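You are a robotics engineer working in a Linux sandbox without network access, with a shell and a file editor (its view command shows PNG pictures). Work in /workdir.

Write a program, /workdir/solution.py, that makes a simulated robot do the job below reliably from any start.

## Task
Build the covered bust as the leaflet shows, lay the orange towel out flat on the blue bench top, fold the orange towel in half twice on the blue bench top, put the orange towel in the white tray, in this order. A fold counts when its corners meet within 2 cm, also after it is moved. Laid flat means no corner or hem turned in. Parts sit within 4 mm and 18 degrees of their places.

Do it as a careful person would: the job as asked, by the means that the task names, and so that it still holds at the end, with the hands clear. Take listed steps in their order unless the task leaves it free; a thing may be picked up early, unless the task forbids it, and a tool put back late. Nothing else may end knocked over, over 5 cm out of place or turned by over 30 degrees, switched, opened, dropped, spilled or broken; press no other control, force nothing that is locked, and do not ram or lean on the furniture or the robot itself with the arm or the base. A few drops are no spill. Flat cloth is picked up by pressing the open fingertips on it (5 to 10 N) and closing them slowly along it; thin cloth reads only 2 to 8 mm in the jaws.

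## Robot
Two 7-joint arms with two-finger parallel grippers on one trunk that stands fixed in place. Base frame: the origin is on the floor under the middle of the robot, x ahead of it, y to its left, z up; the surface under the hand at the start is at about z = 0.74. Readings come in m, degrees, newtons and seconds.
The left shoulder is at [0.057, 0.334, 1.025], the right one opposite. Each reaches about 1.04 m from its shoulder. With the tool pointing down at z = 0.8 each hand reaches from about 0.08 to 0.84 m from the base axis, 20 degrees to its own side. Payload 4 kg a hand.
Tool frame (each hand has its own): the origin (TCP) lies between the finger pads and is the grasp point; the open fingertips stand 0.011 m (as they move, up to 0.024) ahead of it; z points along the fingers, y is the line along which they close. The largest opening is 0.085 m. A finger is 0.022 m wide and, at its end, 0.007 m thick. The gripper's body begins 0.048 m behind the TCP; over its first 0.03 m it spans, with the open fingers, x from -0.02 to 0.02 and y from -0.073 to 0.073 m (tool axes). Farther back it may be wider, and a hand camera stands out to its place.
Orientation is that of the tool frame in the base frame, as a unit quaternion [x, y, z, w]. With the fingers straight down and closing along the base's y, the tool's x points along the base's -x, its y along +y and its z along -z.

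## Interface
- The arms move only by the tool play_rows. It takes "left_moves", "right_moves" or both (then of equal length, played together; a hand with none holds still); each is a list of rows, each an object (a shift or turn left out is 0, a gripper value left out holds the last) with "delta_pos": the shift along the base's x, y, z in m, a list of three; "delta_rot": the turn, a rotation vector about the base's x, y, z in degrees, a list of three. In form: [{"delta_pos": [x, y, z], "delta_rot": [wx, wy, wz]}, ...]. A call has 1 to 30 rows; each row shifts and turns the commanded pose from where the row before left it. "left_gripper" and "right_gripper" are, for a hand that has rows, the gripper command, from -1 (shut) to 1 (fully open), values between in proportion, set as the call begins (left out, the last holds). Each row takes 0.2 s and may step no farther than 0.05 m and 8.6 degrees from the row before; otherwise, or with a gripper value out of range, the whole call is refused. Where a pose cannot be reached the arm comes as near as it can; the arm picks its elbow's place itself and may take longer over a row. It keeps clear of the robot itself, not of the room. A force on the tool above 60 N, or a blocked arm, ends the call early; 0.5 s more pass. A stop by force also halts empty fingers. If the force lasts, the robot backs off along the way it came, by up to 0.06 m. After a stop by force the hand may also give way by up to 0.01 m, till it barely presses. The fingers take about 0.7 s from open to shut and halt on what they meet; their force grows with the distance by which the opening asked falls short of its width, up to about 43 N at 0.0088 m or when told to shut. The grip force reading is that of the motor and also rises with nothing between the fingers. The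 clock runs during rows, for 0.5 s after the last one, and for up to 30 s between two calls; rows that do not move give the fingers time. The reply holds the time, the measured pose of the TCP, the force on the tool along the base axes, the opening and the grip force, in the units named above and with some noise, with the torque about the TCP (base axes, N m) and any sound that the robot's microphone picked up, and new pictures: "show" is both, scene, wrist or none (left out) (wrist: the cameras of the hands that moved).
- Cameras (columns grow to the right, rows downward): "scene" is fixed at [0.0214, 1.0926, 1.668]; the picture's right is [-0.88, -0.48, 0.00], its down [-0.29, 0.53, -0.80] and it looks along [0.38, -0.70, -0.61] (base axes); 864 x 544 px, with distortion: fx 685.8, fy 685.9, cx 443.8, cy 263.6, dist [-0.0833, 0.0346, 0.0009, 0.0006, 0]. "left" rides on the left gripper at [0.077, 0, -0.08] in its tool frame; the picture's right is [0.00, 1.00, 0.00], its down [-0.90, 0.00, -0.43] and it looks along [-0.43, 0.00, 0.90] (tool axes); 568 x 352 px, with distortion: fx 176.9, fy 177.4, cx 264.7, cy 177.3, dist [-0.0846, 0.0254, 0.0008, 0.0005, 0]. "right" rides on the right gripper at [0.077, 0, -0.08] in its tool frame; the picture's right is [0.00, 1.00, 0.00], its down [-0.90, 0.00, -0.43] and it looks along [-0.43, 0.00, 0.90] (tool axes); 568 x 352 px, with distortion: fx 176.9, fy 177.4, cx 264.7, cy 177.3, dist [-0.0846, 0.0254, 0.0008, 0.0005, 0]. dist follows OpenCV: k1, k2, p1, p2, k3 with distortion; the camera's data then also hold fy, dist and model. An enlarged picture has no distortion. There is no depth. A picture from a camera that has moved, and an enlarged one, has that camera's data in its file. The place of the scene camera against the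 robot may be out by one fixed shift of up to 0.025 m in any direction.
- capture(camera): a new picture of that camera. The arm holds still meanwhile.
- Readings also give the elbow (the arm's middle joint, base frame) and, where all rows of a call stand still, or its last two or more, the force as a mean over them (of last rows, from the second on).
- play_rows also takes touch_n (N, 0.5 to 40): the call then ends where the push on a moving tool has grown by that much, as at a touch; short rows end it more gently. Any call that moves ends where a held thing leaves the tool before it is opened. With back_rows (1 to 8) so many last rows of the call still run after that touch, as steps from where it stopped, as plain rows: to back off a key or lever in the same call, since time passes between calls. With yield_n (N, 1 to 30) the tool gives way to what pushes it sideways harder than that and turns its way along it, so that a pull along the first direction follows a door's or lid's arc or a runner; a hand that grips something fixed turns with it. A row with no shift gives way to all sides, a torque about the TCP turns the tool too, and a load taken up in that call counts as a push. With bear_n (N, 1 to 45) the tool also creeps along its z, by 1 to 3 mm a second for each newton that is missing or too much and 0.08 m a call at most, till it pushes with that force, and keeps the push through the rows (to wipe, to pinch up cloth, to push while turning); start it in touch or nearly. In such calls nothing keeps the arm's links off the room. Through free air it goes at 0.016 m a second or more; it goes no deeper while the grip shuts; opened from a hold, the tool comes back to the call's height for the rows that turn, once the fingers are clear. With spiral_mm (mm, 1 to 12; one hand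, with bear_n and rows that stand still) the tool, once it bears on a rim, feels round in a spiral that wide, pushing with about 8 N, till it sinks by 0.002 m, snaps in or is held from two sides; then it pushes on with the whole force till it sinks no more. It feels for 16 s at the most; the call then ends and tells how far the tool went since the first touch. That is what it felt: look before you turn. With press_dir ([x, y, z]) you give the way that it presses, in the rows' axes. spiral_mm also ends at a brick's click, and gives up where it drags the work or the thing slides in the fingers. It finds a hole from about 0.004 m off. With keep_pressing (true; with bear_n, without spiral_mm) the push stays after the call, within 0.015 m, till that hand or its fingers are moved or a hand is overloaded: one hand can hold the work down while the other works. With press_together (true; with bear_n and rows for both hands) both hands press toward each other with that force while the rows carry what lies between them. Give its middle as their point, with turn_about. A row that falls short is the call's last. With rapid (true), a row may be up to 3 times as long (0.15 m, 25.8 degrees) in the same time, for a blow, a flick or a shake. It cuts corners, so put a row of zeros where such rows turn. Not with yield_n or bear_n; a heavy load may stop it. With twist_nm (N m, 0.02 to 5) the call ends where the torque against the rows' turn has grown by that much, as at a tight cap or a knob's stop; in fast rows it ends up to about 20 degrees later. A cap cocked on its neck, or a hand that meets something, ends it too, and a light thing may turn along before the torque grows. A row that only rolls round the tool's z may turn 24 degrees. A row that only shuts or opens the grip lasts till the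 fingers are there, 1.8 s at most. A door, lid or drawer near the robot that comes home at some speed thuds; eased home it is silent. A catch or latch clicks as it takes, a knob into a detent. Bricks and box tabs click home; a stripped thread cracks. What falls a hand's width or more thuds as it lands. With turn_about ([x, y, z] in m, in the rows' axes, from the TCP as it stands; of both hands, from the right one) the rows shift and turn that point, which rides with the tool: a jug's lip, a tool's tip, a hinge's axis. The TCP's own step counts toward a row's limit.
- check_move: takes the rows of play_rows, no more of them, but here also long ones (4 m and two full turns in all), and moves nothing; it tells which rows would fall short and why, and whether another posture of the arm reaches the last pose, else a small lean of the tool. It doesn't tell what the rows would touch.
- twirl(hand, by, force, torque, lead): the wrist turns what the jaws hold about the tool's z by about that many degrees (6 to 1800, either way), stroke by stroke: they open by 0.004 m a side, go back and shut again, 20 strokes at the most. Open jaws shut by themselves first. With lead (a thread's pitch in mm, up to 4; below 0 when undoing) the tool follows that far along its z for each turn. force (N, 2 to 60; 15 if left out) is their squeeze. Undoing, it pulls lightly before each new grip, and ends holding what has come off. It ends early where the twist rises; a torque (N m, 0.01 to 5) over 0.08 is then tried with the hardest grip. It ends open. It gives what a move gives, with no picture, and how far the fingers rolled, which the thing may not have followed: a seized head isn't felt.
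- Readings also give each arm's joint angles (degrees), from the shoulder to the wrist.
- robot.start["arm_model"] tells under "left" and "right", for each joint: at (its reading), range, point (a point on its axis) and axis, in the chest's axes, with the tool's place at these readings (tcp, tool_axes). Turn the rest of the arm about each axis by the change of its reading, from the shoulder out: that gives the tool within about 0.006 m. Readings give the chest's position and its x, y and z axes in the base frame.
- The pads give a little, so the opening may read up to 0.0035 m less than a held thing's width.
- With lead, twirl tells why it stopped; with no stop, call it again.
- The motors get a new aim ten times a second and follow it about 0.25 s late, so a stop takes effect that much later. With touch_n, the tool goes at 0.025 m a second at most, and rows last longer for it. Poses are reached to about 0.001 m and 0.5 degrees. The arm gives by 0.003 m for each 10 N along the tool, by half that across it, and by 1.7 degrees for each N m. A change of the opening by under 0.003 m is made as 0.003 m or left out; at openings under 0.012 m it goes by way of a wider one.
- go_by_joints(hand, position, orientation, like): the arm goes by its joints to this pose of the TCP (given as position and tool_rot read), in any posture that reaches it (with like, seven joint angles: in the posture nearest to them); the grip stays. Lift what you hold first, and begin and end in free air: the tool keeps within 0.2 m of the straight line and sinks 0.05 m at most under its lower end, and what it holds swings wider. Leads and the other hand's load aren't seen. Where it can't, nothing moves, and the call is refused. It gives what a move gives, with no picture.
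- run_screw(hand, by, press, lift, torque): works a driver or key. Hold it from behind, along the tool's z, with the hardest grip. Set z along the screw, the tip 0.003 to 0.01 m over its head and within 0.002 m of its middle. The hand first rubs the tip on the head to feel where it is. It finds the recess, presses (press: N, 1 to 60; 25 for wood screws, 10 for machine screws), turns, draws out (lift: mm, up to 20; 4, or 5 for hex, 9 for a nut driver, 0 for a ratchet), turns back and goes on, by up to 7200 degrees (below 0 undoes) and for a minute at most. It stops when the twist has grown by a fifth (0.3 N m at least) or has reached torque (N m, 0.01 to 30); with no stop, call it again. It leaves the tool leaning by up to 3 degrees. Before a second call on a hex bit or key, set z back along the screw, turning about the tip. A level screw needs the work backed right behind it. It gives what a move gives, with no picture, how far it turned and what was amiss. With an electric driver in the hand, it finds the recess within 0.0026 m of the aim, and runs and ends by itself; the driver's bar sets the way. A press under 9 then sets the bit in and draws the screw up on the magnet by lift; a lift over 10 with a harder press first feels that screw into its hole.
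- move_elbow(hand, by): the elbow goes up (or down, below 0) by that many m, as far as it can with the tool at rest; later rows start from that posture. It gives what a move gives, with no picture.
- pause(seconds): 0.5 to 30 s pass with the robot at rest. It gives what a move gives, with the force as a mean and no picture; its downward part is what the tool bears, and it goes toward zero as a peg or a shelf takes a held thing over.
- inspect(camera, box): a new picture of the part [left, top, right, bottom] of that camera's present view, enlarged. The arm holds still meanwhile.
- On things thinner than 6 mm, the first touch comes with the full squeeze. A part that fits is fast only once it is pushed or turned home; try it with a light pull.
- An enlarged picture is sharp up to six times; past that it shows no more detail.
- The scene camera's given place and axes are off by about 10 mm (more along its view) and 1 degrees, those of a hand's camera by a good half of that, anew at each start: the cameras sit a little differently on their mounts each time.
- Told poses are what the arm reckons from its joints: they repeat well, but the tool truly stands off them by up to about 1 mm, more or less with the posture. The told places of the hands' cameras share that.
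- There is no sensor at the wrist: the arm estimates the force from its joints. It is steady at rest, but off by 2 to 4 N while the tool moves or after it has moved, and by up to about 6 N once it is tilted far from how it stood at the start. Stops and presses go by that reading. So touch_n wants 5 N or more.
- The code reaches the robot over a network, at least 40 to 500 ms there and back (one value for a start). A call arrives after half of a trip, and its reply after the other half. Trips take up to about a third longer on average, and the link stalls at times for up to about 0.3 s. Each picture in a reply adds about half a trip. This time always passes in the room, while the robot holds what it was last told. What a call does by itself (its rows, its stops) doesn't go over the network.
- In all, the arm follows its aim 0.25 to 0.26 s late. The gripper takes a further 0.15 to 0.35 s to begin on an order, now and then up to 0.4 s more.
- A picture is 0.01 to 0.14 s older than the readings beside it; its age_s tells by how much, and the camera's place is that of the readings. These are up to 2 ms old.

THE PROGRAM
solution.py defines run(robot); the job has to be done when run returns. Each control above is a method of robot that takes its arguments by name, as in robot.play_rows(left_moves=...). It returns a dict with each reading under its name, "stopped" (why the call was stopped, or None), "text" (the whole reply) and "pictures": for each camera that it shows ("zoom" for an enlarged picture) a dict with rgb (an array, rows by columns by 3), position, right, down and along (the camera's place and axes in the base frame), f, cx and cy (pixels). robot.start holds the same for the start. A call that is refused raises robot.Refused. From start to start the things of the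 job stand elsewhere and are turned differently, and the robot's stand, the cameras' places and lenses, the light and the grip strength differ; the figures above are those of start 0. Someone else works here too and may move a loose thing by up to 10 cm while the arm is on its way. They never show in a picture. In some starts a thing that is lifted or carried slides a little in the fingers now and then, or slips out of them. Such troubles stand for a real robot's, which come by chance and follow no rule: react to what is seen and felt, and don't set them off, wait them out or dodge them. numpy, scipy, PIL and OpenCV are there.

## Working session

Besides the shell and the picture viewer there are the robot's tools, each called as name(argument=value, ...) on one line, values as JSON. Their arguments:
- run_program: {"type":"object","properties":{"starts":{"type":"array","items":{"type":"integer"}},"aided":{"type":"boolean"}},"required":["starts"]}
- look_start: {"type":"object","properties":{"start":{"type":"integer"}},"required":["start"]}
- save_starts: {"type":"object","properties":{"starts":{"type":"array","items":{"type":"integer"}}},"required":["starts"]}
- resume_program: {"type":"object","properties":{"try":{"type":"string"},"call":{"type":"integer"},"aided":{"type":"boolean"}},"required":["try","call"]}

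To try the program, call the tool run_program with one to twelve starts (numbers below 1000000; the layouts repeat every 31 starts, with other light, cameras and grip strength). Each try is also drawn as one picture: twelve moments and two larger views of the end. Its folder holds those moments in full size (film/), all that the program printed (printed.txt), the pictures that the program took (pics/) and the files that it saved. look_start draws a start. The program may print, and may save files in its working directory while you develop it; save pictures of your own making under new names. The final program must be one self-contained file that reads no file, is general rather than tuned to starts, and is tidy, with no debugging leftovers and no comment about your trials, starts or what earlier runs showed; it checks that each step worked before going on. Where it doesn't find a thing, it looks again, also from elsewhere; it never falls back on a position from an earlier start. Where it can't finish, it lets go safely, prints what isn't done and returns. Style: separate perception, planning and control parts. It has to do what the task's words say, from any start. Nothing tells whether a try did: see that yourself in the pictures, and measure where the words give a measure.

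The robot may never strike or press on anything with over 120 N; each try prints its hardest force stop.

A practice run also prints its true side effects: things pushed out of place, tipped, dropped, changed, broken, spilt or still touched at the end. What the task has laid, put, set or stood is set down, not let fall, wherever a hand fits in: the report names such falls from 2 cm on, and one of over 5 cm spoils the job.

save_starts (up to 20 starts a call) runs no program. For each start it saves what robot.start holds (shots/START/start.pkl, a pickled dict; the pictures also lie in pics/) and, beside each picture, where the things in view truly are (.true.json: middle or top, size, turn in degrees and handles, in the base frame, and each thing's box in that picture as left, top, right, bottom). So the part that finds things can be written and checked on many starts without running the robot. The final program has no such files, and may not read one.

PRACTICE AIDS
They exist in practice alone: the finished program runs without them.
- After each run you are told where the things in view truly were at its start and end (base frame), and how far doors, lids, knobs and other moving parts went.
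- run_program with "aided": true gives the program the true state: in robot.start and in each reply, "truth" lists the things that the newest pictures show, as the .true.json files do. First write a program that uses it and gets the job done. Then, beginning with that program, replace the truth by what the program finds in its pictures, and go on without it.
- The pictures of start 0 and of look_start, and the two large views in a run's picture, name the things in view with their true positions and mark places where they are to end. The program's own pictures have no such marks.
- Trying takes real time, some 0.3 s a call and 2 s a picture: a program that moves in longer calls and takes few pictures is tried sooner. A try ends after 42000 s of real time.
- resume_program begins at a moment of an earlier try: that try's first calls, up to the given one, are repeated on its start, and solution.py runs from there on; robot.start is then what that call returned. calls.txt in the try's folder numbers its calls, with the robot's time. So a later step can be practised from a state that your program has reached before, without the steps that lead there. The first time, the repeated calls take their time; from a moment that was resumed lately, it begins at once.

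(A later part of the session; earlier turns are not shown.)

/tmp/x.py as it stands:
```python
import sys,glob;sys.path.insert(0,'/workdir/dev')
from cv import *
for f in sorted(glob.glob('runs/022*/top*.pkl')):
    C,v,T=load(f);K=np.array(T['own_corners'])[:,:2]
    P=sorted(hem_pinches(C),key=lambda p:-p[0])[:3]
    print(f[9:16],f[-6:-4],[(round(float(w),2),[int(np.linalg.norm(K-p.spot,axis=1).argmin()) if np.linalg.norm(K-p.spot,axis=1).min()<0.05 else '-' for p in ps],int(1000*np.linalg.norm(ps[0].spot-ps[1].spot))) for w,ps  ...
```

```bash
cd /workdir && cat src/40_plan.py src/25_bench.py; cat dev/k1.py
```

```text
# ======================================================================================
# Planning: reach, clearance, viewpoints and routes
# ======================================================================================
# A waypoint is (position, attitude). Obstacles are upright columns, rows of [x, y, radius, top].

SHOULDER = {"left": np.array([0.058, 0.334, 1.025]), "right": np.array([0.058, -0.334, 1.025])}
UPPER_ARM, FOREARM, WRIST_TO_TOOL = 0.421, 0.314, 0.3095
FINGERTIP = 0.022
MAST = np.array([-0.08, 0.0])  # it stands on the trunk, between the arms


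def unwound(hand, position, attitude):
    """The same attitude, with its yaw taken from the one turn that the wrist can roll through."""
    middle = heading(position - SHOULDER[hand]) + SIDE[hand] * 170
    return np.r_[middle + wrap(attitude[0] - middle), attitude[1:]]


def shoulder_to_wrist(hand, position, attitude):
    return position - tool_rotation(attitude).apply(UP) * WRIST_TO_TOOL - SHOULDER[hand]


def reachable(hand, position, attitude):
    """Whether the waypoint suits the arm's length and the wrist's bend and roll, with the elbow up."""
    along, wrist = tool_rotation(attitude).apply(UP), shoulder_to_wrist(hand, position, attitude)
    span, outward = np.linalg.norm(wrist), unit(wrist)
    if not 0.27 < span < 0.728:
        return False
    ahead = (span ** 2 + FOREARM ** 2 - UPPER_ARM ** 2) / (2 * span * FOREARM)
    forearm = ahead * outward - np.sqrt(1 - ahead ** 2) * unit(UP - outward[2] * outward)
    roll = SIDE[hand] * (attitude[0] - heading(position - SHOULDER[hand]))
    return forearm @ along > -0.36 and 15 < roll < 310


def leaned_to_reach(hand, position, attitude):
    """The waypoint, with the fingers leaned away from the shoulder as far as the arm's length asks."""
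    outward = np.r_[0, unit((position - SHOULDER[hand])[:2])]
    leans = [attitude + lean * outward for lean in range(0, 60, 3)]
    return position, next((lean for lean in leans if reachable(hand, position, lean)), attitude)


def hand_balls(opening):
    """The hand, as balls [x, y, z, radius] in the tool frame."""
    half = opening / 2
    side = np.array([[0, half + 0.002, 0.008, 0.012], [0, half + 0.005, -0.015, 0.012],
                     [0, half + 0.018, -0.035, 0.018], *([x, 0.052 + 0.1 * opening, -0.061, 0.018] for x in (-0.009, 0.009)),
                     [0.082, 0.008, -0.09, 0.026], [0.055, 0.02, -0.165, 0.03]])
    trunk = [[0, 0, -0.085, 0.04], [0, 0, -0.13, 0.045], [0, 0, -0.18, 0.048], [0, 0, -0.24, 0.05], [0, 0, -0.31, 0.055]]
    return np.vstack([side, side * [1, -1, 1, 1], trunk])


def columns_of(thing, pose, level=0.0):
    """Columns that enclose a thing."""
    balls = thing.solid.balls
    centres = placed(balls[:, :3], pose, level)
    if thing is HEAD:
        return np.c_[centres[:, :2], balls[:, 3], centres[:, 2] + balls[:, 3]]
    if thing is NECK:
        return np.c_[placed([[-0.002, 0, 0], [0.014, 0, 0]], pose)[:, :2], [0.02, 0.019], BENCH_Z + level + np.array([0.048, 0.064])]
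    body = [*pose[:2], np.linalg.norm(balls[:, :2], axis=1).max() + 0.002, centres[:, 2].max()]
    return np.array([body, [*pose[:2], 0.014 if thing is COVER else 0.004, body[3] + 0.022]])


def clearance(waypoint, balls, columns):
    """The least gap between the obstacles and these balls of the tool frame."""
    centres = waypoint[0] + tool_rotation(waypoint[1]).apply(balls[:, :3])
    beside = np.linalg.norm(centres[:, None, :2] - columns[:, :2], axis=2) - columns[:, 2]
    above = centres[:, None, 2] - columns[:, 3]
    return (np.hypot(np.maximum(beside, 0), np.maximum(above, 0)) - balls[:, 3:]).min(initial=1.0)


def route(hand, start, goal, balls, columns):
    """Waypoints up, across and down to the goal, at the least height that clears the obstacles."""
    shares = np.linspace(0, 1, 2 + int(np.linalg.norm((goal[0] - start[0])[:2]) / 0.02 + abs(goal[1] - start[1])[0] / 15))
    needed = min(0.015, *(clearance(end, balls, columns) - 0.002 for end in (start, goal)))
    for height in np.arange(max(start[0][2], goal[0][2]), 1.15, 0.015):
        path = [leaned_to_reach(hand, np.r_[(start[0] + share * (goal[0] - start[0]))[:2], height],
                                start[1] + share * (goal[1] - start[1])) for share in shares]
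        if min(clearance(waypoint, balls, columns) for waypoint in path) >= needed:
            break
    return [path[0], path[len(path) // 2], path[-1], goal]


def between(start, end):
    return list(zip(np.linspace(start[0], end[0], 8), np.linspace(start[1], end[1], 8)))


def viewpoint(target, attitude, distance, lean=0.0):
    """The waypoint from which the hand's camera sees the target at that distance, so far off the tool's axis."""
    sight = np.array([-np.sin(np.radians(lean)), 0, np.cos(np.radians(lean))])
    attitude = np.r_[attitude, 0.0, 0.0][:3]
    return target - tool_rotation(attitude).apply(CAMERA_PLACE + sight * distance), attitude


def best_viewpoint(hand, target, offset, near_yaw, columns):
    """A waypoint that puts the camera about at that offset from the target, with a clear sight of it."""
    options = []
    for yaw in SIDE[hand] * np.arange(30, 300, 15):
        for lean, back in product(range(0, 50, 10), (0, 0.04, 0.08, 0.14, 0.2)):
            outward = unit((target - SHOULDER[hand])[:2])
            attitude = np.r_[yaw, lean * outward]
            camera = target + offset - np.r_[back * outward, 0]
            x, y, z = tool_rotation(attitude).inv().apply(target - camera)
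            askew = max(abs(np.degrees(np.arctan2(-x, z)) - 10) - 12, 0) + max(abs(np.degrees(np.arctan2(y, z))) - 15, 0)
            options.append((abs(yaw - near_yaw) / 10 + lean / 5 + 2 * askew + 400 * back,
                            camera - tool_rotation(attitude).apply(CAMERA_PLACE), attitude))
    for _, position, attitude in sorted(options, key=lambda option: option[0]):
        if reachable(hand, position, attitude) and clearance((position, attitude), hand_balls(0.085), columns) > 0.015:
            return position, attitude
    return None


# ======================================================================================
# Planning: grasps of the bust's parts and the cover
# ======================================================================================

STAND_PEG = -0.0218
# point: of the tool, in the thing's frame; seat: where the thing's origin ends, along the stand's nose and up;
# peg: the height of the peg or step that it goes over
Hold = namedtuple("Hold", "point width opening turns seat peg")
HOLDS = {
    PLINTH: Hold([0, 0, 0.026], 0.046, 0.066, range(0, 360, 90), (STAND_PEG, 0.020), 0.014),
    NECK: Hold([0.0062, 0, 0.034], 0.0372, 0.058, (0, 180), (STAND_PEG, 0.042), 0.020),
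    HEAD: Hold([0.005, 0, 0.030], 0.040, 0.060, (0, 180), (STAND_PEG + 0.0137, 0.090), 0.016),
    COVER: Hold([0, 0, 0.174], 0.027, 0.060, range(0, 360, 15), (0, 0.014), 0.006),
}


def seat_pose(thing, stand):
    along, level = HOLDS[thing].seat
    return np.r_[stand[:2] + along * direction(stand[2]), stand[2]], level


def hand_on(hand, thing, grasp, pose, level=0.0):
    """The waypoint of a hand that has that grasp (an attitude in the thing's frame) of a thing at that pose."""
    position = placed(HOLDS[thing].point, pose, level)
    return position, unwound(hand, position, np.r_[grasp[0] + pose[2], turned(grasp[1:], pose[2])])


def choose_grasp(hand, thing, pose, goal, level, rise, columns):
    """The grasp with which the hand is best clear and within reach where it takes the thing and where it sets it.

    Returns the grasp, the goal with the yaw that suits it, and the gap that is left.
    """
    balls, best = hand_balls(HOLDS[thing].opening), (-np.inf, None, None, -1.0)
    goal_yaws = {360: [0], 90: [0, 90, 180, 270], 0: range(0, 360, 30)}[thing.period]
    for turn, pitch, roll in product(HOLDS[thing].turns, (0, 12, -12, 24, -24), (0, 6, -6) if thing.period else (0,)):
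        grasp = np.r_[turn, turned([pitch, roll], turn)]
        taking = hand_on(hand, thing, grasp, pose)
        if not reachable(hand, taking[0] + 0.03 * UP, taking[1]):
            continue
        gap_taking = clearance(taking, balls, columns)
        for extra in goal_yaws:
            setting = hand_on(hand, thing, grasp, goal + [0, 0, extra], level)
            if reachable(hand, setting[0] + rise * UP, setting[1]):
                gap = min(gap_taking, clearance(setting, balls, columns))
                score = 1000 * min(gap, 0.02) - abs(pitch) / 6 - abs(roll) - abs(setting[1][0] - taking[1][0]) / 100
                if score > best[0]:
                    best = score, grasp, goal + [0, 0, extra], gap
    return best[1:]


def probe_offsets():
    """Offsets (along and across the fingers' width) at which to feel for a peg, the likeliest first."""
    offsets = 0.0022 * np.array([(i + j / 2, 0.866 * j) for i in range(-5, 6) for j in range(-3, 4)])
    odds = np.linalg.norm(offsets / [0.007, 0.005], axis=1)
    return offsets[np.argsort(odds)][:np.sum(odds < 1)]


def free_spots(plan, columns):
    """Spots in front of the left arm with room round them, the roomiest first."""
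    spots = np.array(list(product(np.arange(0.4, 0.68, 0.03), np.arange(0.0, 0.62, 0.03))))
    gaps = (np.linalg.norm(spots[:, None] - columns[:, :2], axis=2) - columns[:, 2]).min(axis=1, initial=1.0)
    return spots[np.argsort(-np.minimum(gaps, plan.room(spots) + 0.03))]


def grasps_of_fallen(points):
    """Firm grasps (waypoint, width, flaw) with level jaws of a thing with these points on its surface."""
    middle, grasps = points.mean(axis=0), []
    pads = np.array(list(product(np.arange(-0.04, 0.041, 0.005), np.arange(-0.05, 0.03, 0.005))))
    for yaw, pitch in product(range(0, 180, 10), range(-60, 61, 12)):
        attitude = np.r_[yaw, pitch * direction(yaw)]
        tool = tool_rotation(attitude)
        local = tool.inv().apply(points - middle)
        beside, ahead = (local[:, ::2] - pads[:, None]).transpose(2, 0, 1)
        outside = np.maximum(np.abs(beside) - 0.011, ahead - FINGERTIP)
        for pad, edge, depth in zip(pads, outside, ahead):
            firm, loose = local[edge < -0.002], local[edge < 0.003]
            if len(firm) < 12 or depth.min() < -0.04:
                continue
            touches = [np.average(firm, axis=0, weights=np.exp(side * firm[:, 1] / 0.0007)) for side in (1, -1)]
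            width = np.ptp(firm[:, 1])
            slope, skew = np.ptp(loose[:, 1]) - width, np.linalg.norm((touches[0] - touches[1])[::2])
            if 0.006 < width < 0.064 and slope < 0.004 and skew < 0.002 + 0.2 * width:
                centre = np.mean(touches, axis=0)
                position = middle + tool.apply([pad[0], centre[1], pad[1]])
                flaw = 2 * slope + skew + 0.15 * np.linalg.norm(centre)
                grasps += [((position, attitude + [turn, 0, 0]), width, flaw) for turn in (0, 180)]
    return sorted(grasps, key=lambda grasp: grasp[2])


def over_bench(waypoint, opening):
    """Whether fingertips, knuckles and camera stay above the bench."""
    tips = [[x, side * (opening / 2 + 0.007), FINGERTIP + 0.002, 0.001] for x in (-0.011, 0.011) for side in (1, -1)]
    balls = np.vstack([tips, hand_balls(opening) + [0, 0, 0, 0.002]])
    balls = balls[(balls[:, 2] > FINGERTIP) | (balls[:, 2] < -0.02)]
    return (waypoint[0][2] + tool_rotation(waypoint[1]).apply(balls[:, :3])[:, 2] - balls[:, 3]).min() > BENCH_Z


def righting_moves(hand, thing, rotation, shift, spot, columns):
    """Moves (taking, setting, width) that stand a fallen part up on the spot, or else lay it there the handy way round."""
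    def handy(waypoint, opening):
        return (over_bench(waypoint, opening) and reachable(hand, waypoint[0] + 0.06 * UP, waypoint[1])
                and np.linalg.norm(waypoint[1][1:]) < 65 and clearance(waypoint, hand_balls(opening), columns) > 0.004)

    surface = thing.solid.surface()
    grasps = [((position, unwound(hand, position, attitude)), width)
              for (position, attitude), width, _ in grasps_of_fallen(rotation.apply(surface) + shift)]
    grasps = [(taking, width) for taking, width in grasps if handy(taking, width + 0.018)]
    turn = heading(SHOULDER[hand][:2] - spot) - heading(rotation.apply(UP))
    upright = [(Rotation.from_euler("z", yaw, degrees=True), BENCH_Z) for yaw in range(0, 360, 30)]
    lying = [(Rotation.from_euler("z", turn, degrees=True) * rotation, BENCH_Z - rotation.apply(surface)[:, 2].min())]
    for goals in (upright, lying):
        for taking, width in grasps:
            settings = []
            for goal, height in goals:
                change = goal * rotation.inv()
                position = change.apply(taking[0] - shift) + np.r_[spot, height]
                attitude = unwound(hand, position, tool_attitude(change * tool_rotation(taking[1]), 0))
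                if np.linalg.norm(attitude[1:]) > 65:
                    break
                if handy((position, attitude), width + 0.018):
                    settings.append((position, attitude))
            if settings:
                yield taking, min(settings, key=lambda end: np.linalg.norm((end[1] - taking[1]) * [0.3, 1, 1])), width


# ======================================================================================
# Perception: the plan of the bench
# ======================================================================================

TRAY_HALF = np.array([0.133, 0.108])  # of its floor


class Grid:
    """A raster over the bench; rows run along x and columns along y."""

    def __init__(self, low, high, cell):
        self.low, self.cell = np.array(low, float), cell
        self.shape = tuple(np.round((np.array(high) - self.low) / cell).astype(int))

    def spots(self, mask):
        return self.low + np.argwhere(mask) * self.cell

    def outline(self, contour):
        return self.low + contour.reshape(-1, 2)[:, ::-1] * self.cell

    def sample(self, image, spots):
        cells = np.clip(np.round((np.asarray(spots) - self.low) / self.cell).astype(int), 0, np.array(self.shape) - 1)
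        return image[cells[..., 0], cells[..., 1]]

    def disc(self, width):
        return disc(int(width / self.cell) | 1)

    def draw(self, view, image, height=0.0):
        """What the view's image shows on the level so high over the bench."""
        basis = np.c_[[0, self.cell, 0], [self.cell, 0, 0], at_height(self.low, height) - view.origin]
        matrix = np.array([[view.f, 0, view.middle[0]], [0, view.f, view.middle[1]], [0, 0, 1]]) @ view.axes.T @ basis
        drawn = cv2.warpPerspective(image, matrix, self.shape[::-1], flags=cv2.WARP_INVERSE_MAP | cv2.INTER_NEAREST)
        rows, columns = np.ogrid[:self.shape[0], :self.shape[1]]
        drawn[matrix[2, 0] * columns + matrix[2, 1] * rows + matrix[2, 2] < 0.02] = 0
        return drawn

    def share(self, views, material, height=0.0):
        """For each cell, the share of the views that take it in and show that material there."""
        seen = sum(self.draw(view, np.ones(view.rgb.shape[:2], np.uint8), height) for view in views)
        return sum(self.draw(view, view.shows(material), height) for view in views) / np.maximum(seen, 1)


class BenchPlan:
    """Where the bench top, the tray, the leaflet and the towel are."""

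    def __init__(self, views):
        self.views = views
        self.grid = grid = Grid((0.15, -0.95), (1.25, 0.95), 0.005)
        bare = cv2.morphologyEx((grid.share(views, "clear") > 0.15).astype(np.uint8), cv2.MORPH_OPEN, disc(5))
        if not bare.any():
            raise Trouble("the bench top was not found")
        self.top = cv2.fillPoly(np.zeros_like(bare), [cv2.convexHull(max(contours_of(bare), key=cv2.contourArea))], 1)
        self.towel = self.top & (grid.share(views, "orange", 0.01) > 0.5)
        self.tray, self.in_tray = None, np.zeros_like(bare)
        self.find_tray(views)
        covered = self.top & (1 - bare) & (grid.share(views, "white", 0.015) > 0.3)
        covered = cv2.morphologyEx(covered, cv2.MORPH_CLOSE, grid.disc(0.02))
        self.leaflet = np.zeros_like(bare)
        for contour in contours_of(cv2.morphologyEx(covered & (1 - self.in_tray), cv2.MORPH_OPEN, grid.disc(0.015))):
            if cv2.contourArea(contour) * grid.cell ** 2 > 0.008:
                cv2.fillPoly(self.leaflet, [contour], 1)

    def find_tray(self, views, height=0.015):
        """Take the tray's pose, with x along its long side, from these views. False if they do not show it."""
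        grid = self.grid
        pale = grid.share(views, "white", height) + grid.share(views, "stone", height) > 0.6
        solid = cv2.morphologyEx(self.top & pale & (grid.share(views, "clear") < 0.15), cv2.MORPH_CLOSE, grid.disc(0.01))
        solid = cv2.morphologyEx(cv2.drawContours(solid, contours_of(solid), -1, 1, cv2.FILLED), cv2.MORPH_OPEN, grid.disc(0.08))
        for contour in contours_of(solid):
            middle, sides, angle = cv2.minAreaRect(grid.outline(contour).astype(np.float32))
            if np.abs(np.sort(sides) - [0.23, 0.28]).max() < 0.04 and cv2.contourArea(contour) * grid.cell ** 2 > 0.05:
                self.tray = np.r_[middle, wrap(angle + 90 * (sides[0] < sides[1]), 180)]
                self.in_tray = cv2.dilate(cv2.fillPoly(np.zeros_like(solid), [contour], 1), grid.disc(0.03))
                return True
        return False

    def columns(self):
        """The leaflet and the tray's rim as obstacles. The leaflet leans back from its foot."""
        rim = [self.grid.outline(contour[::4]) for contour in contours_of(self.leaflet)]
        columns = [[*spot, 0.012, BENCH_Z + 0.27] for spots in rim for spot in spots]
        if self.tray is not None:
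            corners = placed(np.array([[1, 1, 0], [-1, 1, 0], [-1, -1, 0], [1, -1, 0]]) * np.r_[TRAY_HALF + 0.004, 0], self.tray)
            spots = np.linspace(corners, np.roll(corners, 1, axis=0), 20, endpoint=False).reshape(-1, 3)
            columns += [[*spot[:2], 0.005, BENCH_Z + 0.03] for spot in spots]
        return np.reshape(columns, (-1, 4))

    def tray_holds(self, spots):
        return self.tray is not None and bool((np.abs(turned(spots - self.tray[:2], -self.tray[2])) < TRAY_HALF + 0.006).all())

    def room(self, spots):
        """How far the spots are from the bench's edge and from the towel."""
        free = self.top & (1 - self.towel)
        return self.grid.sample(cv2.distanceTransform(free, cv2.DIST_L2, 5), spots) * self.grid.cell

    def patches(self, material):
        """The middles of the small patches of that material on the bench."""
        mask = cv2.erode(self.top, disc(5)) & (self.grid.share(self.views, material, 0.015) > 0.5)
        mask &= 1 - (self.in_tray | cv2.dilate(self.leaflet, disc(3)))
        return [self.grid.outline(contour).mean(axis=0) for contour in contours_of(cv2.morphologyEx(mask, cv2.MORPH_OPEN, disc(3)))
                if 0.0003 < cv2.contourArea(contour) * self.grid.cell ** 2 < 0.005]

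    def rough_front(self):
        spots = self.grid.spots(self.top)
        return spots[np.abs(spots[:, 1]) < 0.1, 0].min()

    def front_edge(self, view):
        """The x of the bench's front edge, from a view down on it. The paint ends a little inside the worn edge."""
        xs = self.rough_front() + np.arange(-0.02, 0.015, 0.0005)
        colours = np.log(view.sample(np.dstack(np.meshgrid(xs, view.origin[1] + np.linspace(-0.2, 0.2, 80)))) + 3)
        blueness = colours[..., 2] - colours[..., 0]
        blueness = np.median(blueness[np.argsort(blueness.min(axis=1))[30:]], axis=0)
        return xs[2 + np.argmax(blueness[4:] - blueness[:-4])] - 0.003



class FakeStrip:
    def __init__(s,corners): s.box=Box(np.array(corners),turned(np.eye(2),heading(corners[0]-corners[1])-90),None);s.quadrilateral=(s.box.corners,0)
    axis_near=Cloth.axis_near
def chk(A,paths,tag):
    rows,_=A._rows(paths,0.2,40)
    try: t=A.robot.check_move(**{h+'_moves':rows[h] for h in paths})['text']
    except A.robot.Refused as e: t='REFUSED short '+str(e)
    log(tag,len(rows[next(iter(paths))]),'ok' if 'short' not in t else t.replace('\n',' ')[:420])
def J(A,tag):
    log(tag,*[f"{h} {np.round(A.reading[h+'_joint angles']).astype(int).tolist()}" for h in SIDE],A.reading['time_s'])
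def run(robot):
    S=Spy(robot);A=G['arms']=Arms(S);A.go_home()
    for E in (0.31,0.36,0.41,0.46):
        log('==== E',E);site=Site(E,0.04,np.zeros((0,4)));up=0 if E<0.4 else 0.1
        flat=FakeStrip(np.array([[E+.05,.15],[E+.05,-.225],[E+.324,-.225],[E+.324,.15]]))
        holds,paths=first_fold(flat,site)
        A.follow({h:[raised(paths[h][1],0.1),raised(paths[h][-1],0.2),raised(paths[h][-1],up)] for h in SIDE},opening=0);J(A,'f1')
        A.follow({'right':[raised(A.waypoint('right'),0.08),viewpoint(at_height([E+0.04,0.0],0),np.r_[-180,10,0],0.42,10)]});J(A,'view')
        al=direction(97);c0=np.array([E-0.024,0.04+0.172]);strip=FakeStrip(np.array([c0,c0-0.375*al,c0-0.375*al+0.137*direction(7),c0+0.137*direction(7)]))
        start,end,fl=second_fold(strip,paths['left'][-1],site);ap=edge_approach(start)
        for k,w in enumerate(ap+[pad_at(start,0.002)]): ok=A.go('right',*w,opening=0.06 if k<5 else 0);J(A,f' {k} {ok} {np.linalg.norm(w[1][1:]):.0f}')
        fl['left']=[raised(w,up) for w in fl['left']]
        for k in range(0,7,2):
            ok=A.follow({h:fl[h][k:k+2] for h in SIDE});J(A,f' f{k} {ok} {np.linalg.norm(fl["right"][k][1][1:]):.0f}')
        log(A.follow({'left':[raised(A.waypoint('left'),0.1),(HOME['left'][0],[A.yaw['left']])]}))
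        log(A.follow({'right':[pad_at(backed_off(end,0.04),z,0.012) for z in(0.013,0.08)]}))
        A.follow({'right':[viewpoint(at_height([E+0.04,-0.05],0),np.r_[-180,10,0],0.45,10)]});J(A,'view')
        c1=np.array([E-0.024,0.04-0.1875]);pk=FakeStrip(np.array([c1+[0,.1875],c1,c1+[.137,0],c1+[.137,.1875]]))
        start,end,path=stowing(pk,direction(90),np.r_[E+0.2,-0.47,0],site);ap=edge_approach(start)
        for k,w in enumerate(ap+[pad_at(start,0.002)]): ok=A.go('right',*w,opening=0.06 if k<5 else 0);J(A,f' {k} {ok} {np.linalg.norm(w[1][1:]):.0f}')
        for by in (-0.15,-0.1,-0.05,0,0.05):
            start,end,path=stowing(pk,direction(90),np.r_[E+0.2,by-0.37,0],site)
            chk(A,{'right':path+[pad_at(backed_off(end,0.04),0.1,0.018)]},f'stow {by} lean {path[-1][1]}')
        A.follow({'right':path[:2]});A.go_home();J(A,'home')
```

```bash
cd /workdir && sed -n 258,318p src/45_cloth_plan.py; cat dev/x.py; cat runs/103_start1/log.txt; cat runs/102_start1/log.txt | cut -c1-260; cat tools/brief.py; cat dev/lay.py
```

```text
# Planning: the folds and the way into the tray
# ======================================================================================
# Several layers are taken together by their faces, with a nearly level hand, where they overhang the bench's edge.

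OVERHANG = 0.024  # more than this droops
EDGE_OPENING = 0.06
TWO_LAYERS, FOUR_LAYERS = 0.0019, 0.0036  # the least that they read in the jaws
# spot: of the fingertips; bearing: where the fingers point; roll: of the hand about that; lean: from the vertical
Slant = namedtuple("Slant", "spot bearing roll lean")


def pad_at(slant, height, opening=0.0):
    """The right hand's waypoint that has the tip of its lower finger at that height.

    The hand is steeper where its wrist would come near the mast or the shoulder, and pitched forward where the arm is too short.
    """
    reach = np.interp(opening, [0, 0.02, 0.04, 0.06, 0.085], [SHUT_FINGERTIP, 0.0232, 0.0215, 0.018, 0.011])
    lean, pitch = slant.lean, 0
    for _ in range(40):
        attitude = np.r_[slant.bearing + slant.roll, lean * direction(slant.bearing) + [pitch, 0]]
        _, across, along = tool_rotation(attitude).as_matrix().T
        position = at_height(slant.spot, height) - reach * along + np.sign(across[2]) * across * opening / 2
        wrist = shoulder_to_wrist("right", position, attitude)
        lean -= np.linalg.norm((SHOULDER["right"] + wrist)[:2] - MAST) < 0.105 or np.linalg.norm(wrist) < 0.262
        pitch += np.linalg.norm(wrist) > 0.7
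    return position, attitude


def backed_off(slant, by):
    return slant._replace(spot=slant.spot - by * direction(slant.bearing))


def edge_approach(slant):
    """The open right hand's path from above, down in front of the overhanging cloth and in under it."""
    upright = at_height([slant.spot[0] + 0.04, -0.12], 0.25), np.array([-90.0, 0, 0])
    return [upright] + [pad_at(slant._replace(spot=slant.spot - [back, 0]), height, EDGE_OPENING)
                        for back, height in ((0.02, 0.14), (0.035, 0.012), (0.018, -0.022), (0.002, -0.022))]


def folding_site(site, tray):
    """The site moved left, to where the level right hand is clear of its own shoulder and of the tray."""
    return site._replace(middle=max(0.04, -1.0 if tray is None else tray[1] + 0.35))


def first_fold(cloth, site):
    """The holds at the ends of the towel's middle line, and the paths that hang both halves and draw them onto the bench.

    They end askew, with only the near left corner beyond the bench's edge.
    """
    corners, _ = cloth.quadrilateral
    ends = {"left": corners[[0, 3]].mean(axis=0), "right": corners[[1, 2]].mean(axis=0)}
    along, inset, skew = unit(ends["left"] - ends["right"]), 0.017, 7
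    span, yaws = np.linalg.norm(ends["left"] - ends["right"]) - 2 * inset, {hand: 90 * side for hand, side in SIDE.items()}
    hang = paths_across_front(site, span, yaws, [(-0.045, 0.16), (-0.045, 0.05), (0.02, 0.025)])
    lay = paths_across_front(site, span, yaws, [(0.116 - OVERHANG, 0.02), (0.141 - OVERHANG, 0.008)], skew)
    holds, paths = {}, {}
    for hand, side in SIDE.items():
        spot = ends[hand] - side * inset * along + 0.002 * turned(along, 90)  # the upper half lies inside the bend
        holds[hand] = Pinch(spot, opening=0.04), hand_over(hand, spot, 0, heading(along) - 90 + yaws[hand], site)
        paths[hand] = [raised(holds[hand][1], 0.16), *hang[hand], *lay[hand]]
    return holds, paths

_n=[0]
def save(im,tag):
    im=np.ascontiguousarray(im);cv2.putText(im,tag,(5,20),0,0.55,(255,255,0),1)
    _n[0]+=1;cv2.imwrite(f'x{_n[0]:02d}.png',im[...,::-1])
def tc():
    t=TRUTH['orange towel'];return f"{np.round(1000*(np.array(t['own_corners'])-[0,0,.74])).astype(int).tolist()} open {t['lies_open']} top {1000*(t['top_z']-.74):.0f}"
def scene(A,tag='',p=None,r=45,h='left'):
    S=A.robot;p=A.position(h)+A.rotation(h).apply([0,0,0.02]) if p is None else p;L=S.start['pictures']['scene'];x=p-L['position']
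    u=np.array([x@L['right'],x@L['down']])/(x@L['along'])*L['f']+[L['cx'],L['cy']]
    im=S.inspect(camera='scene',box=[int(max(u[0]-r,0)),int(max(u[1]-r,0)),int(min(u[0]+r,864)),int(min(u[1]+r,544))])['pictures']['zoom']['rgb']
    save(cv2.resize(np.ascontiguousarray(im[:,160:704]),(330,330),interpolation=cv2.INTER_AREA),tag);log(f'#{S.n} {tag} {tc()} w {A.width("left")*1000:.1f} {A.width("right")*1000:.1f}')
def wrist(A,h,tag,r=0.04):
    v=A.look(h,A.position(h)+A.rotation(h).apply([0,0,0.02]),r);save(cv2.resize(v.rgb[:,108:460],(330,330)),tag);log(f'#{A.robot.n} {tag} {tc()} w {A.width("left")*1000:.1f} {A.width("right")*1000:.1f}')
def lr(spots):
    s=sorted(spots,key=lambda p:-p[1]);return dict(zip(SIDE,s))
def drag(A,spots,shifts,force=5,rows=8):
    w={h:hand_over(h,spots[h],0,SIDE[h]*90) for h in spots}
    A.follow({h:[leaned_to_reach(h,*raised(w[h],0.1)),raised(w[h],0.03)] for h in w},opening=0.012)
    A.follow({h:[raised(w[h],0.006)] for h in w},step=0.012)
    A.grip(spots,0.012,rest=4,bear_n=force,press_dir=[0,0,-1])
    A.reading=A.robot.play_rows(**{h+'_moves':[{'delta_pos':[*(np.array(shifts[h])/rows).tolist(),0]}]*rows for h in spots},bear_n=force,press_dir=[0,0,-1])
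    log('dragged',[(1000*(A.position(h)-w[h][0]),A.force(h)) for h in w])
    A.follow({h:[raised(A.waypoint(h),0.05)] for h in w},step=0.02)
def corners(T):
    c=T.see();q,_=c.quadrilateral();o=q[np.argsort(q[:,0])];return c,lr(o[:2]),lr(o[2:])
def variant():
    f='/workdir/dev/variant.txt';v=int(open(f).read());open(f,'w').write(str(v+1));log('VARIANT',v);return v
def gather(A,ws,opening,force=7,steps=4):
    A.follow({h:[leaned_to_reach(h,*raised(w,0.12)),raised(w,0.04)] for h,w in ws.items()},opening=opening)
    A.follow({h:[raised(w,0.008)] for h,w in ws.items()},step=0.014)
    A.grip(ws,opening,rest=5,bear_n=force,press_dir=[0,0,-1])
    for s in range(1,steps+1): A.grip(ws,opening*(1-s/steps),rest=2,bear_n=force,press_dir=[0,0,-1])
def release(A,hs,out,opening=0.024):
    o=np.r_[out,0]
    A.follow({h:[(A.position(h)+o*opening/2,None)] for h in hs},step=0.008,opening=opening,rest=2)
    A.follow({h:[(A.position(h)+o*0.03+z*UP,None) for z in(0,0.05)] for h in hs},step=0.008)
def fold1(A,T):
    c,N,F=corners(T)
    M={h:(N[h]+F[h])/2 for h in SIDE};u=unit(M['left']-M['right']);span=np.linalg.norm(M['left']-M['right'])-0.034
    ws={h:hand_over(h,M[h]-SIDE[h]*0.017*u,0,heading(u)-90+SIDE[h]*90) for h in SIDE}
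    gather(A,ws,0.05)
    A.follow({h:[raised(ws[h],0.16)] for h in SIDE},step=0.02)
    f,m=T.site
    def play(*c,**k): return A.follow({h:[hand_over(h,np.array([f+a,m+SIDE[h]*span/2]),z,SIDE[h]*90) for a,z in c] for h in SIDE},**k)
    play((-0.045,0.16),(-0.045,0.05),step=0.02,rest=2);scene(A,'edge',r=100)
    play((0.02,0.025),(0.13,0.02),(0.16,0.008),step=0.015)
    release(A,SIDE,[1,0])
    T.near=np.array([f+0.12,m]);T.see();log(f'#{A.robot.n} FOLD1',tc())
def fold2(A,T,force=8,op=0.05):
    c,N,F=corners(T);f,m=T.site
    mid=(sum(N.values())+sum(F.values()))/4;u=unit(N['left']+F['left']-N['right']-F['right']);v=turned(u,-90)
    span=0.11;sg={'left':-1,'right':1};ws={}
    for h,s in sg.items():
        spot=mid+s*v*span/2
        ws[h]=fingertips_at(spot,unwound(h,at_height(spot,0),np.r_[heading(v)+180,v*(32 if s<0 else 0)]))
    swing=-90-heading(v)
    def turnp(sh,z,x): return {h:fingertips_at(x+turned(sg[h]*v*span/2,sh*swing),np.r_[ws[h][1][0]+sh*swing,(1-sh)*turned(ws[h][1][1:],sh*swing)+sh*np.array([0,-SIDE[h]*(24 if sg[h]<0 else 6)])],z) for h in SIDE}
    P_=[turnp(0,0.22,mid),turnp(.5,0.22,mid),turnp(1,0.22,mid)]
    gather(A,ws,op,force);wrist(A,'left','pinched2',0.06);wrist(A,'right','pinched2',0.06)
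    log(A.follow({h:[p[h] for p in P_] for h in SIDE},step=0.02,turn=6))
    def play(*c,**k): return A.follow({h:[turnp(1,z,np.array([f+a,m]))[h] for a,z in c] for h in SIDE},**k)
    scene(A,'up2',r=90,p=A.position('right')-0.1*UP)
    log(play((-0.045,0.22),(-0.045,0.06),step=0.02,rest=2));scene(A,'edge2',r=90,p=A.position('right')-0.1*UP)
    log(play((0.02,0.03),(0.19,0.025),(0.22,0.012),step=0.015));wrist(A,'right','end2',0.09)
    release(A,SIDE,[1,0],0.03);T.near=np.array([f+0.13,m]);T.see();log(f'#{A.robot.n} FOLD2',tc())
def tipoff(o): return np.interp(o,[0,0.02,0.04,0.06,0.085],[0.0238,0.0232,0.0215,0.018,0.011])
def stow(A,T,v):
    c,N,F=corners(T);f,m=T.site;h='right';tray=T.place.plan.tray
    e,near=(F['left']+F['right'])/2,(N['left']+N['right'])/2;inw=unit(near-e)
    o,leans,force=[(0.072,(4,4,5,7,10,12,12),7),(0.05,(6,7,9,13,16,16),7),(0.08,(3,3,3,3,3,3,3),10)][v];d=o-0.006
    yaw=heading(inw)%360-270;n=len(leans)-1
    def pose(k,z=0.004):
        op=o*(1-k/n);att=np.r_[yaw,leans[k]*inw];R=tool_rotation(att);y=R.apply([0,1,0]);y*=np.sign(y[:2]@inw)
        return at_height(e+d*inw,z)-y*op/2-R.apply(UP)*tipoff(op),att
    A.follow({h:[raised(pose(0),0.12),raised(pose(0),0.04)]},opening=o);A.follow({h:[raised(pose(0),0.006)]},step=0.014)
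    pr=dict(bear_n=force,press_dir=[0,0,-1]);A.grip([h],o,rest=5,**pr);log('z',1000*(A.position(h)-pose(0)[0]),A.reading['right_torque'])
    for k in range(1,n+1):
        dp=pose(k)[0]-pose(k-1)[0];dr=(tool_rotation(pose(k)[1])*tool_rotation(pose(k-1)[1]).inv()).as_rotvec(degrees=True)
        A.reading=A.robot.play_rows(right_moves=[{'delta_pos':[dp[0],dp[1],0],'delta_rot':dr.tolist()},{'delta_pos':[0,0,0]}],right_gripper=gripper_command(o*(1-k/n)),**pr)
        if k in(n//2,n): wrist(A,h,f'k{k}',0.09);log('z',1000*(A.position(h)-pose(k)[0]),A.reading['right_torque'])
    A.follow({h:[hand_over(h,e+a*inw,z,yaw) for a,z in((d+0.005,0.05),(d+0.03,0.11),(0.15,0.2))]},step=0.02);scene(A,'up3',r=90,p=A.position(h)-0.1*UP)
    def play(*c,**k): return A.follow({h:[hand_over(h,np.array([a,tray[1]+0.003]),z,-90) for a,z in c]},**k)
    L=0.1875-d;t=tray[0];play((f-0.04,0.2),(f-0.04,L-0.02),step=0.02,turn=6,rest=2);scene(A,'hang',r=90,p=A.position(h)-0.08*UP)
    play((f+0.04,0.08),(t+0.0,0.055),(t+0.095-d,0.015),step=0.012);wrist(A,h,'end3',0.09)
    A.follow({h:[(A.position(h)+[0.03,0,0],None)]},step=0.008,opening=0.06,rest=2);A.follow({h:[raised(A.waypoint(h),0.06)]},step=0.01)
    T.near=tray[:2];T.see();log(f'#{A.robot.n} STOW',tc(),TRUTH['white tray']['centre'])
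def stow2(A,T,v,crease=None):
    c,N,F=corners(T);log('STANDING',tc());f,m=T.site;h='right';tray=T.place.plan.tray
    e,near=(F['left']+F['right'])/2,(N['left']+N['right'])/2;inw=unit(near-e);yaw=heading(inw)%360-270
    log('edge',1000*e,1000*crease)
    w=hand_over(h,crease,0,yaw)
    A.follow({h:[raised(w,0.12),raised(w,0.06)]},opening=0.06);wrist(A,h,'above',0.1);A.follow({h:[raised(w,0.006)]},step=0.014)
    for o in(0.04,0.02,0): A.grip([h],o,rest=2)
    wrist(A,h,'regrasp',0.09);t=tray[0]
    if v==0:
        A.follow({h:[hand_over(h,crease+a*inw,z,yaw) for a,z in((0.005,0.05),(0.04,0.12),(0.12,0.2))]},step=0.02);scene(A,'up3',r=90,p=A.position(h)-0.1*UP)
        def play(*c,**k): return A.follow({h:[hand_over(h,np.array([a,tray[1]+0.003]),z,-90) for a,z in c]},**k)
        play((f-0.04,0.2),(f-0.04,0.12),step=0.02,turn=6,rest=2)
        play((f+0.04,0.07),(t+0.0,0.05),(t+0.075,0.015),step=0.012);out=[1,0]
    else:
        end=np.array([t,tray[1]-0.078]);L=np.linalg.norm(end-crease);way=unit(end-crease);th0=wrap(heading(-inw)-heading(way));P=[]
        for s in np.linspace(0,L,15)[1:]:
            p=crease+way*s;th=2*np.degrees(np.arctan(np.tan(np.radians(th0/2))*np.exp(-s/0.11)))
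            z=np.interp(p[1]-tray[1],[-0.078,0,0.06,0.15,0.2],[0.016,0.035,0.05,0.05,0.02])
            P.append(hand_over(h,p,z,heading(way)+th-90))
        A.follow({h:P[:8]},step=0.015);scene(A,'rim',r=90,p=A.position(h)-0.03*UP);A.follow({h:P[8:]},step=0.015);out=[0,-1]
    wrist(A,h,'end3',0.09);o=np.r_[out,0]
    A.follow({h:[(A.position(h)+o*0.008,None)]},step=0.008,opening=0.02,rest=2);A.follow({h:[(A.position(h)+o*0.012+0.03*UP,None),(A.position(h)+o*0.012+0.07*UP,None)]},step=0.01)
    T.near=tray[:2];T.see();log(f'#{A.robot.n} STOW',tc(),TRUTH['white tray']['centre'])
state /workdir/runs/087_start1/state.pkl
#6 t432 site (np.float64(0.359), np.float64(-0.17999999999999988)) | w 85.3 F [-0.1, 2.1, -0.9] j7 -50
#8 t436 VIEW1 [[381, -161, 7], [378, -153, 6], [371, -164, 2], [371, -162, 1]] open 0.27 top 14 SPREAD 14 area 0.26 whole True misfit 6 sides [143.4 186.2 140.3 184.5]
#8 t436 QUARTERED | w 85.3 F [0.4, -0.2, -0.4] j7 91
#8 t436 SLIDE [(array([0.1, 0. ]), 87.27368927001953), (array([-0.1, -0. ]), 0)] | w 85.3 F [0.4, -0.2, -0.4] j7 91
#18 t455 VIEW2 [[522, -153, 6], [515, -156, 6], [525, -164, 2], [523, -163, 1]] open 0.27 top 12 SPREAD 13 area 0.26 whole True misfit 6 sides [182.5 141.1 187.1 140.1]
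#18 t455 QUARTERED | w 85.3 F [-0.2, 1.1, -0.5] j7 91
#20 t458 tray [ 557.5 -522.5    0. ] [0.56, -0.523, 0.755] | w 85.3 F [-0.3, 0.8, 0.3] j7 91
#20 t458 STOW | w 85.3 F [-0.3, 0.8, 0.3] j7 91
#26 t476 by faces 4.4 | w 85.3 F [0.1, 0.9, 0.1] j7 91
#28 c3 [[496, -162, 55], [488, -150, 47], [481, -160, 46], [468, -153, 47]] open 0.06 top 238 w 85.3 4.1
#31 c5 [[726, -588, 20], [716, -576, 12], [699, -588, 32], [680, -581, 13]] open 0.07 top 203 w 85.3 4.1
#33 c7 [[693, -593, 22], [695, -583, 26], [696, -588, 5], [689, -576, 5]] open 0.17 top 116 w 85.3 4.1
  NEAR #34 right 0 at [ 470.7 -522.5  776.8] [-90.  45.   0.] ['fold_and_stow', 'stow', 'fol', 'follow']
#35 c9 [[658, -582, 9], [662, -573, 9], [663, -581, 6], [655, -581, 5]] open 0.25 top 43 w 85.3 4.1
  NEAR #36 right -2 at [ 474.1 -522.4  779.8] [-90.1  45.1   0. ] ['slip_out', 'go', 'fol', 'follow']
  NEAR #37 right 1 at [ 472.  -522.2  783. ] [-90.1  44.5  -0.1] ['stow', 'slip_out', 'fol', 'follow']
#42 t526 VIEW3 [[658, -582, 9], [663, -573, 9], [663, -581, 6], [655, -581, 5]] open 0.26 top 43 SPREAD 12 area 0.25 whole True misfit 5 sides [184.5 136.8 192.1 137.3]
#42 t526 QUARTERED | w 85.3 F [0.4, 1.1, -1.0] j7 91
DONE
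state /workdir/runs/087_start1/state.pkl
#6 t335 site (np.float64(0.359), np.float64(-0.17999999999999988)) | w 85.3 F [0.2, 1.7, -0.3] j7 -55
#8 t339 VIEW1 [[691, -22, 1], [416, -18, 1], [412, -391, 1], [683, -395, 7]] open 1.0 top 9 area 0.99 whole True misfit 3 sides [271.2 372.7 271.1 372.7]
#8 t339 FOLD 1 | w 85.3 F [-0.9, 1.4, 0.0] j7 91
#16 t358 pinched [('left', array([89.3,  0. ,  0. ]), 2.4), ('right', array([-90.7,   0. ,   0. ]), 2.7)] | w 2.4 F [-1.6, -0.2, 7.8] j7 51
#23 t377 VIEW2 [[338, 215, -5], [336, 210, -5], [382, -162, 2], [382, -160, 1]] open 0.5 top 23 PAIRS 5 area 0.50 whole True misfit 23 sides [134.1 376.3 140.2 370.3]
#23 t377 HALVED excess 9 [ 326.1  217.8  373.4 -162.7] | w 2.4 F [-0.6, 0.1, 0.8] j7 62
#26 t379 VIEW3 [[346, 218, 0], [343, 213, 1], [381, -161, 2], [381, -159, 1]] open 0.5 top 23 PAIRS 6 area 0.50 whole True misfit 23 sides [133.3 375.8 140.3 370.5]
#26 t379 HALVED excess 5 [ 330.2  218.6  374.  -160.9] | w 2.4 F [-1.2, 1.0, -0.1] j7 63
#34 t398 by faces 2.0 | w 2.4 F [-0.9, 1.7, 0.5] j7 63
#34 t398 FOLD 2 | w 2.4 F [-0.9, 1.7, 0.5] j7 63
#45 t427 VIEW4 [[381, -161, 7], [378, -153, 6], [371, -164, 2], [371, -162, 1]] open 0.27 top 14 SPREAD 14 area 0.26 whole True misfit 6 sides [143.4 186.5 139.9 184. ]
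#45 t427 QUARTERED | w 85.3 F [-0.6, 1.2, 0.1] j7 91
#45 t427 SLIDE [-25.4  10.9] -3 | w 85.3 F [-0.6, 1.2, 0.1] j7 91
#54 t446 VIEW5 [[356, -149, 7], [353, -142, 7], [346, -152, 0], [347, -150, -2]] open 0.26 top 14 SPREAD 14 area 0.26 whole True misfit 5 sides [141.  187.2 141.2 184.5]
#54 t446 QUARTERED | w 85.3 F [0.0, 0.2, 0.0] j7 91
#54 t446 SLIDE [-6.3  4.6] 0 | w 85.3 F [0.0, 0.2, 0.0] j7 91
#63 t465 VIEW6 [[353, -147, 7], [351, -139, 7], [344, -149, -3], [346, -147, -7]] open 0.27 top 14 SPREAD 17 area 0.26 whole True misfit 5 sides [141.8 187.3 139.4 184.1]
#63 t465 QUARTERED | w 85.3 F [-1.1, 0.2, -0.1] j7 91
#63 t465 SLIDE [-5.1  0.6] -1 | w 85.3 F [-1.1, 0.2, -0.1] j7 91
#72 t484 VIEW7 [[349, -144, 5], [347, -138, 5], [341, -148, -5], [346, -146, -12]] open 0.27 top 14 SPREAD 19 area 0.25 whole True misfit 6 sides [140.6 187.5 138.7 183.6]
#72 t484 QUARTERED | w 85.3 F [0.5, 0.0, 0.4] j7 92
#74 t488 tray [ 560.  -522.5    0. ] [0.56, -0.523, 0.755] | w 85.3 F [0.1, 0.4, 0.1] j7 90
#74 t488 STOW | w 85.3 F [0.1, 0.4, 0.1] j7 90
#80 t503 by faces 4.8 | w 85.3 F [-1.2, 1.6, -0.2] j7 90
  NEAR #85 right 3 at [ 575.4 -619.6  792. ] [-20.   14.4  39.5] ['fold_and_stow', 'stow', 'slip_out', 'follow']
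#90 t538 VIEW8 [[625, -594, 10], [622, -596, 9], [629, -603, 6], [626, -602, 5]] open 0.21 top 38 SPREAD 11 area 0.20 whole True misfit 16 sides [131.2 156.  157.1 136.1]
#90 t538 pairs [] | w 85.3 F [-0.1, 1.2, 0.1] j7 91
#100 t554 pinched [('right', array([-54.5,   0. ,  -0. ]), 2.7)] | w 85.3 F [0.0, 0.9, -0.7] j7 92
#104 t572 trailed right True 0.0024 | w 38.1 F [-0.3, 1.4, -0.6] j7 91
#108 t579 VIEW9 [[395, -356, 1], [551, -282, 1], [551, -13, 2], [518, -10, 7]] open 0.43 top 36 area 0.42 whole True misfit 33 sides [ 92.8 364.  138.8 388.3]
#108 t579 pairs [(0.9, [435, -353, 550, -33], 0), (0.51, [574, -41, 462, -369], 0)] | w 85.3 F [-0.1, 0.7, -1.2] j7 91
#117 t594 pinched [('left', array([75.4,  0. ,  0. ]), 2.7), ('right', array([-291.4,    0. ,    0. ]), 2.4)] | w 2.7 F [-1.5, 1.9, 9.0] j7 86
#121 t601 stretched 0.355 | w 2.7 F [-0.2, -3.1, -1.3] j7 64
#123 t609 laid inward [ 1. -0.] outward (1, 0) True | w 2.7 F [-0.1, 1.2, -0.3] j7 74
the towel did not come to lie as it should
"""one-line story of the towel part: brief.py RUN starts..."""
import sys,re
for s in sys.argv[2:]:
    o=[];L=open(f'/workdir/runs/{sys.argv[1]}_start{s}/log.txt').read()
    for l in L.split('BUST DONE')[-1].split('\n'):
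        l=l.split('| w')[0]
        if m:=re.search(r'VIEW(\d+).* open ([\d.]+) top \d+( SPREAD \d+| PAIRS \d+)?.*misfit (\w+)',l):
            a=float(m[2]);o.append(f"{m[1]}:{a*100:.0f}"+(f"/{m[4]}" if a>0.88 or m[3] else '')+(m[3][1]+m[3].split()[1] if m[3] else '')+('cut' if 'whole False' in l else ''))
        elif 'trailed' in l: o.append('T'+('' if 'True' in l else '!'))
        elif m:=re.search(r'laid inward \[\s*(\S+)\s+(\S+?)\s*\] outward \((\S+), (\S+)\) (\w+)',l):
            d=float(m[1])*float(m[3])+float(m[2])*float(m[4]);o.append(('L' if m[3]=='1' else 'S')+('f' if d>0 else '')+('' if m[5]=='True' else '!'))
        elif m:=re.search(r'dragged from side (\d)',l): o.append('d'+m[1])
        elif m:=re.search(r'ironed (\d)',l): o.append('i'+m[1])
        elif m:=re.search(r'FOLD (\d)',l): o.append('F'+m[1])
        elif m:=re.search(r'ridge (left )?(again )?([\d.]+)',l): o.append(f'({m[3]})')
        elif 'pinched' in l and re.search(r'\), (0\.\d|1\.[0-4])\)',l): o.append('miss')
        else:
            for k,v in(('give up','giveup'),('left the tool','SLIP'),('towel moved','moved'),('hover short','hover!'),('not workable','unwork'),('STOW','stow'),('QUARTERED','Q'),('DONE','DONE'),('did not','FAIL'),('STOP','STOP')):
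                if k in l: o.append(v);break
    print(f's{s}:',' '.join(o))
LAY={}
for E,d in {.31:{-.1:[27],-.05:[20],0:[12,17],.05:[7]},.36:{-.15:[1,19],-.1:[3,11,16,25,28,30],0:[0,6,10,21],.05:[13]},.41:{-.15:[2,22],-.1:[14,15],-.05:[4,5,9,18],0:[8,23,26],.05:[24]},.46:{-.1:[29]}}.items():
    for y,ss in d.items():
        for s in ss: LAY[s]=(E,y)
```

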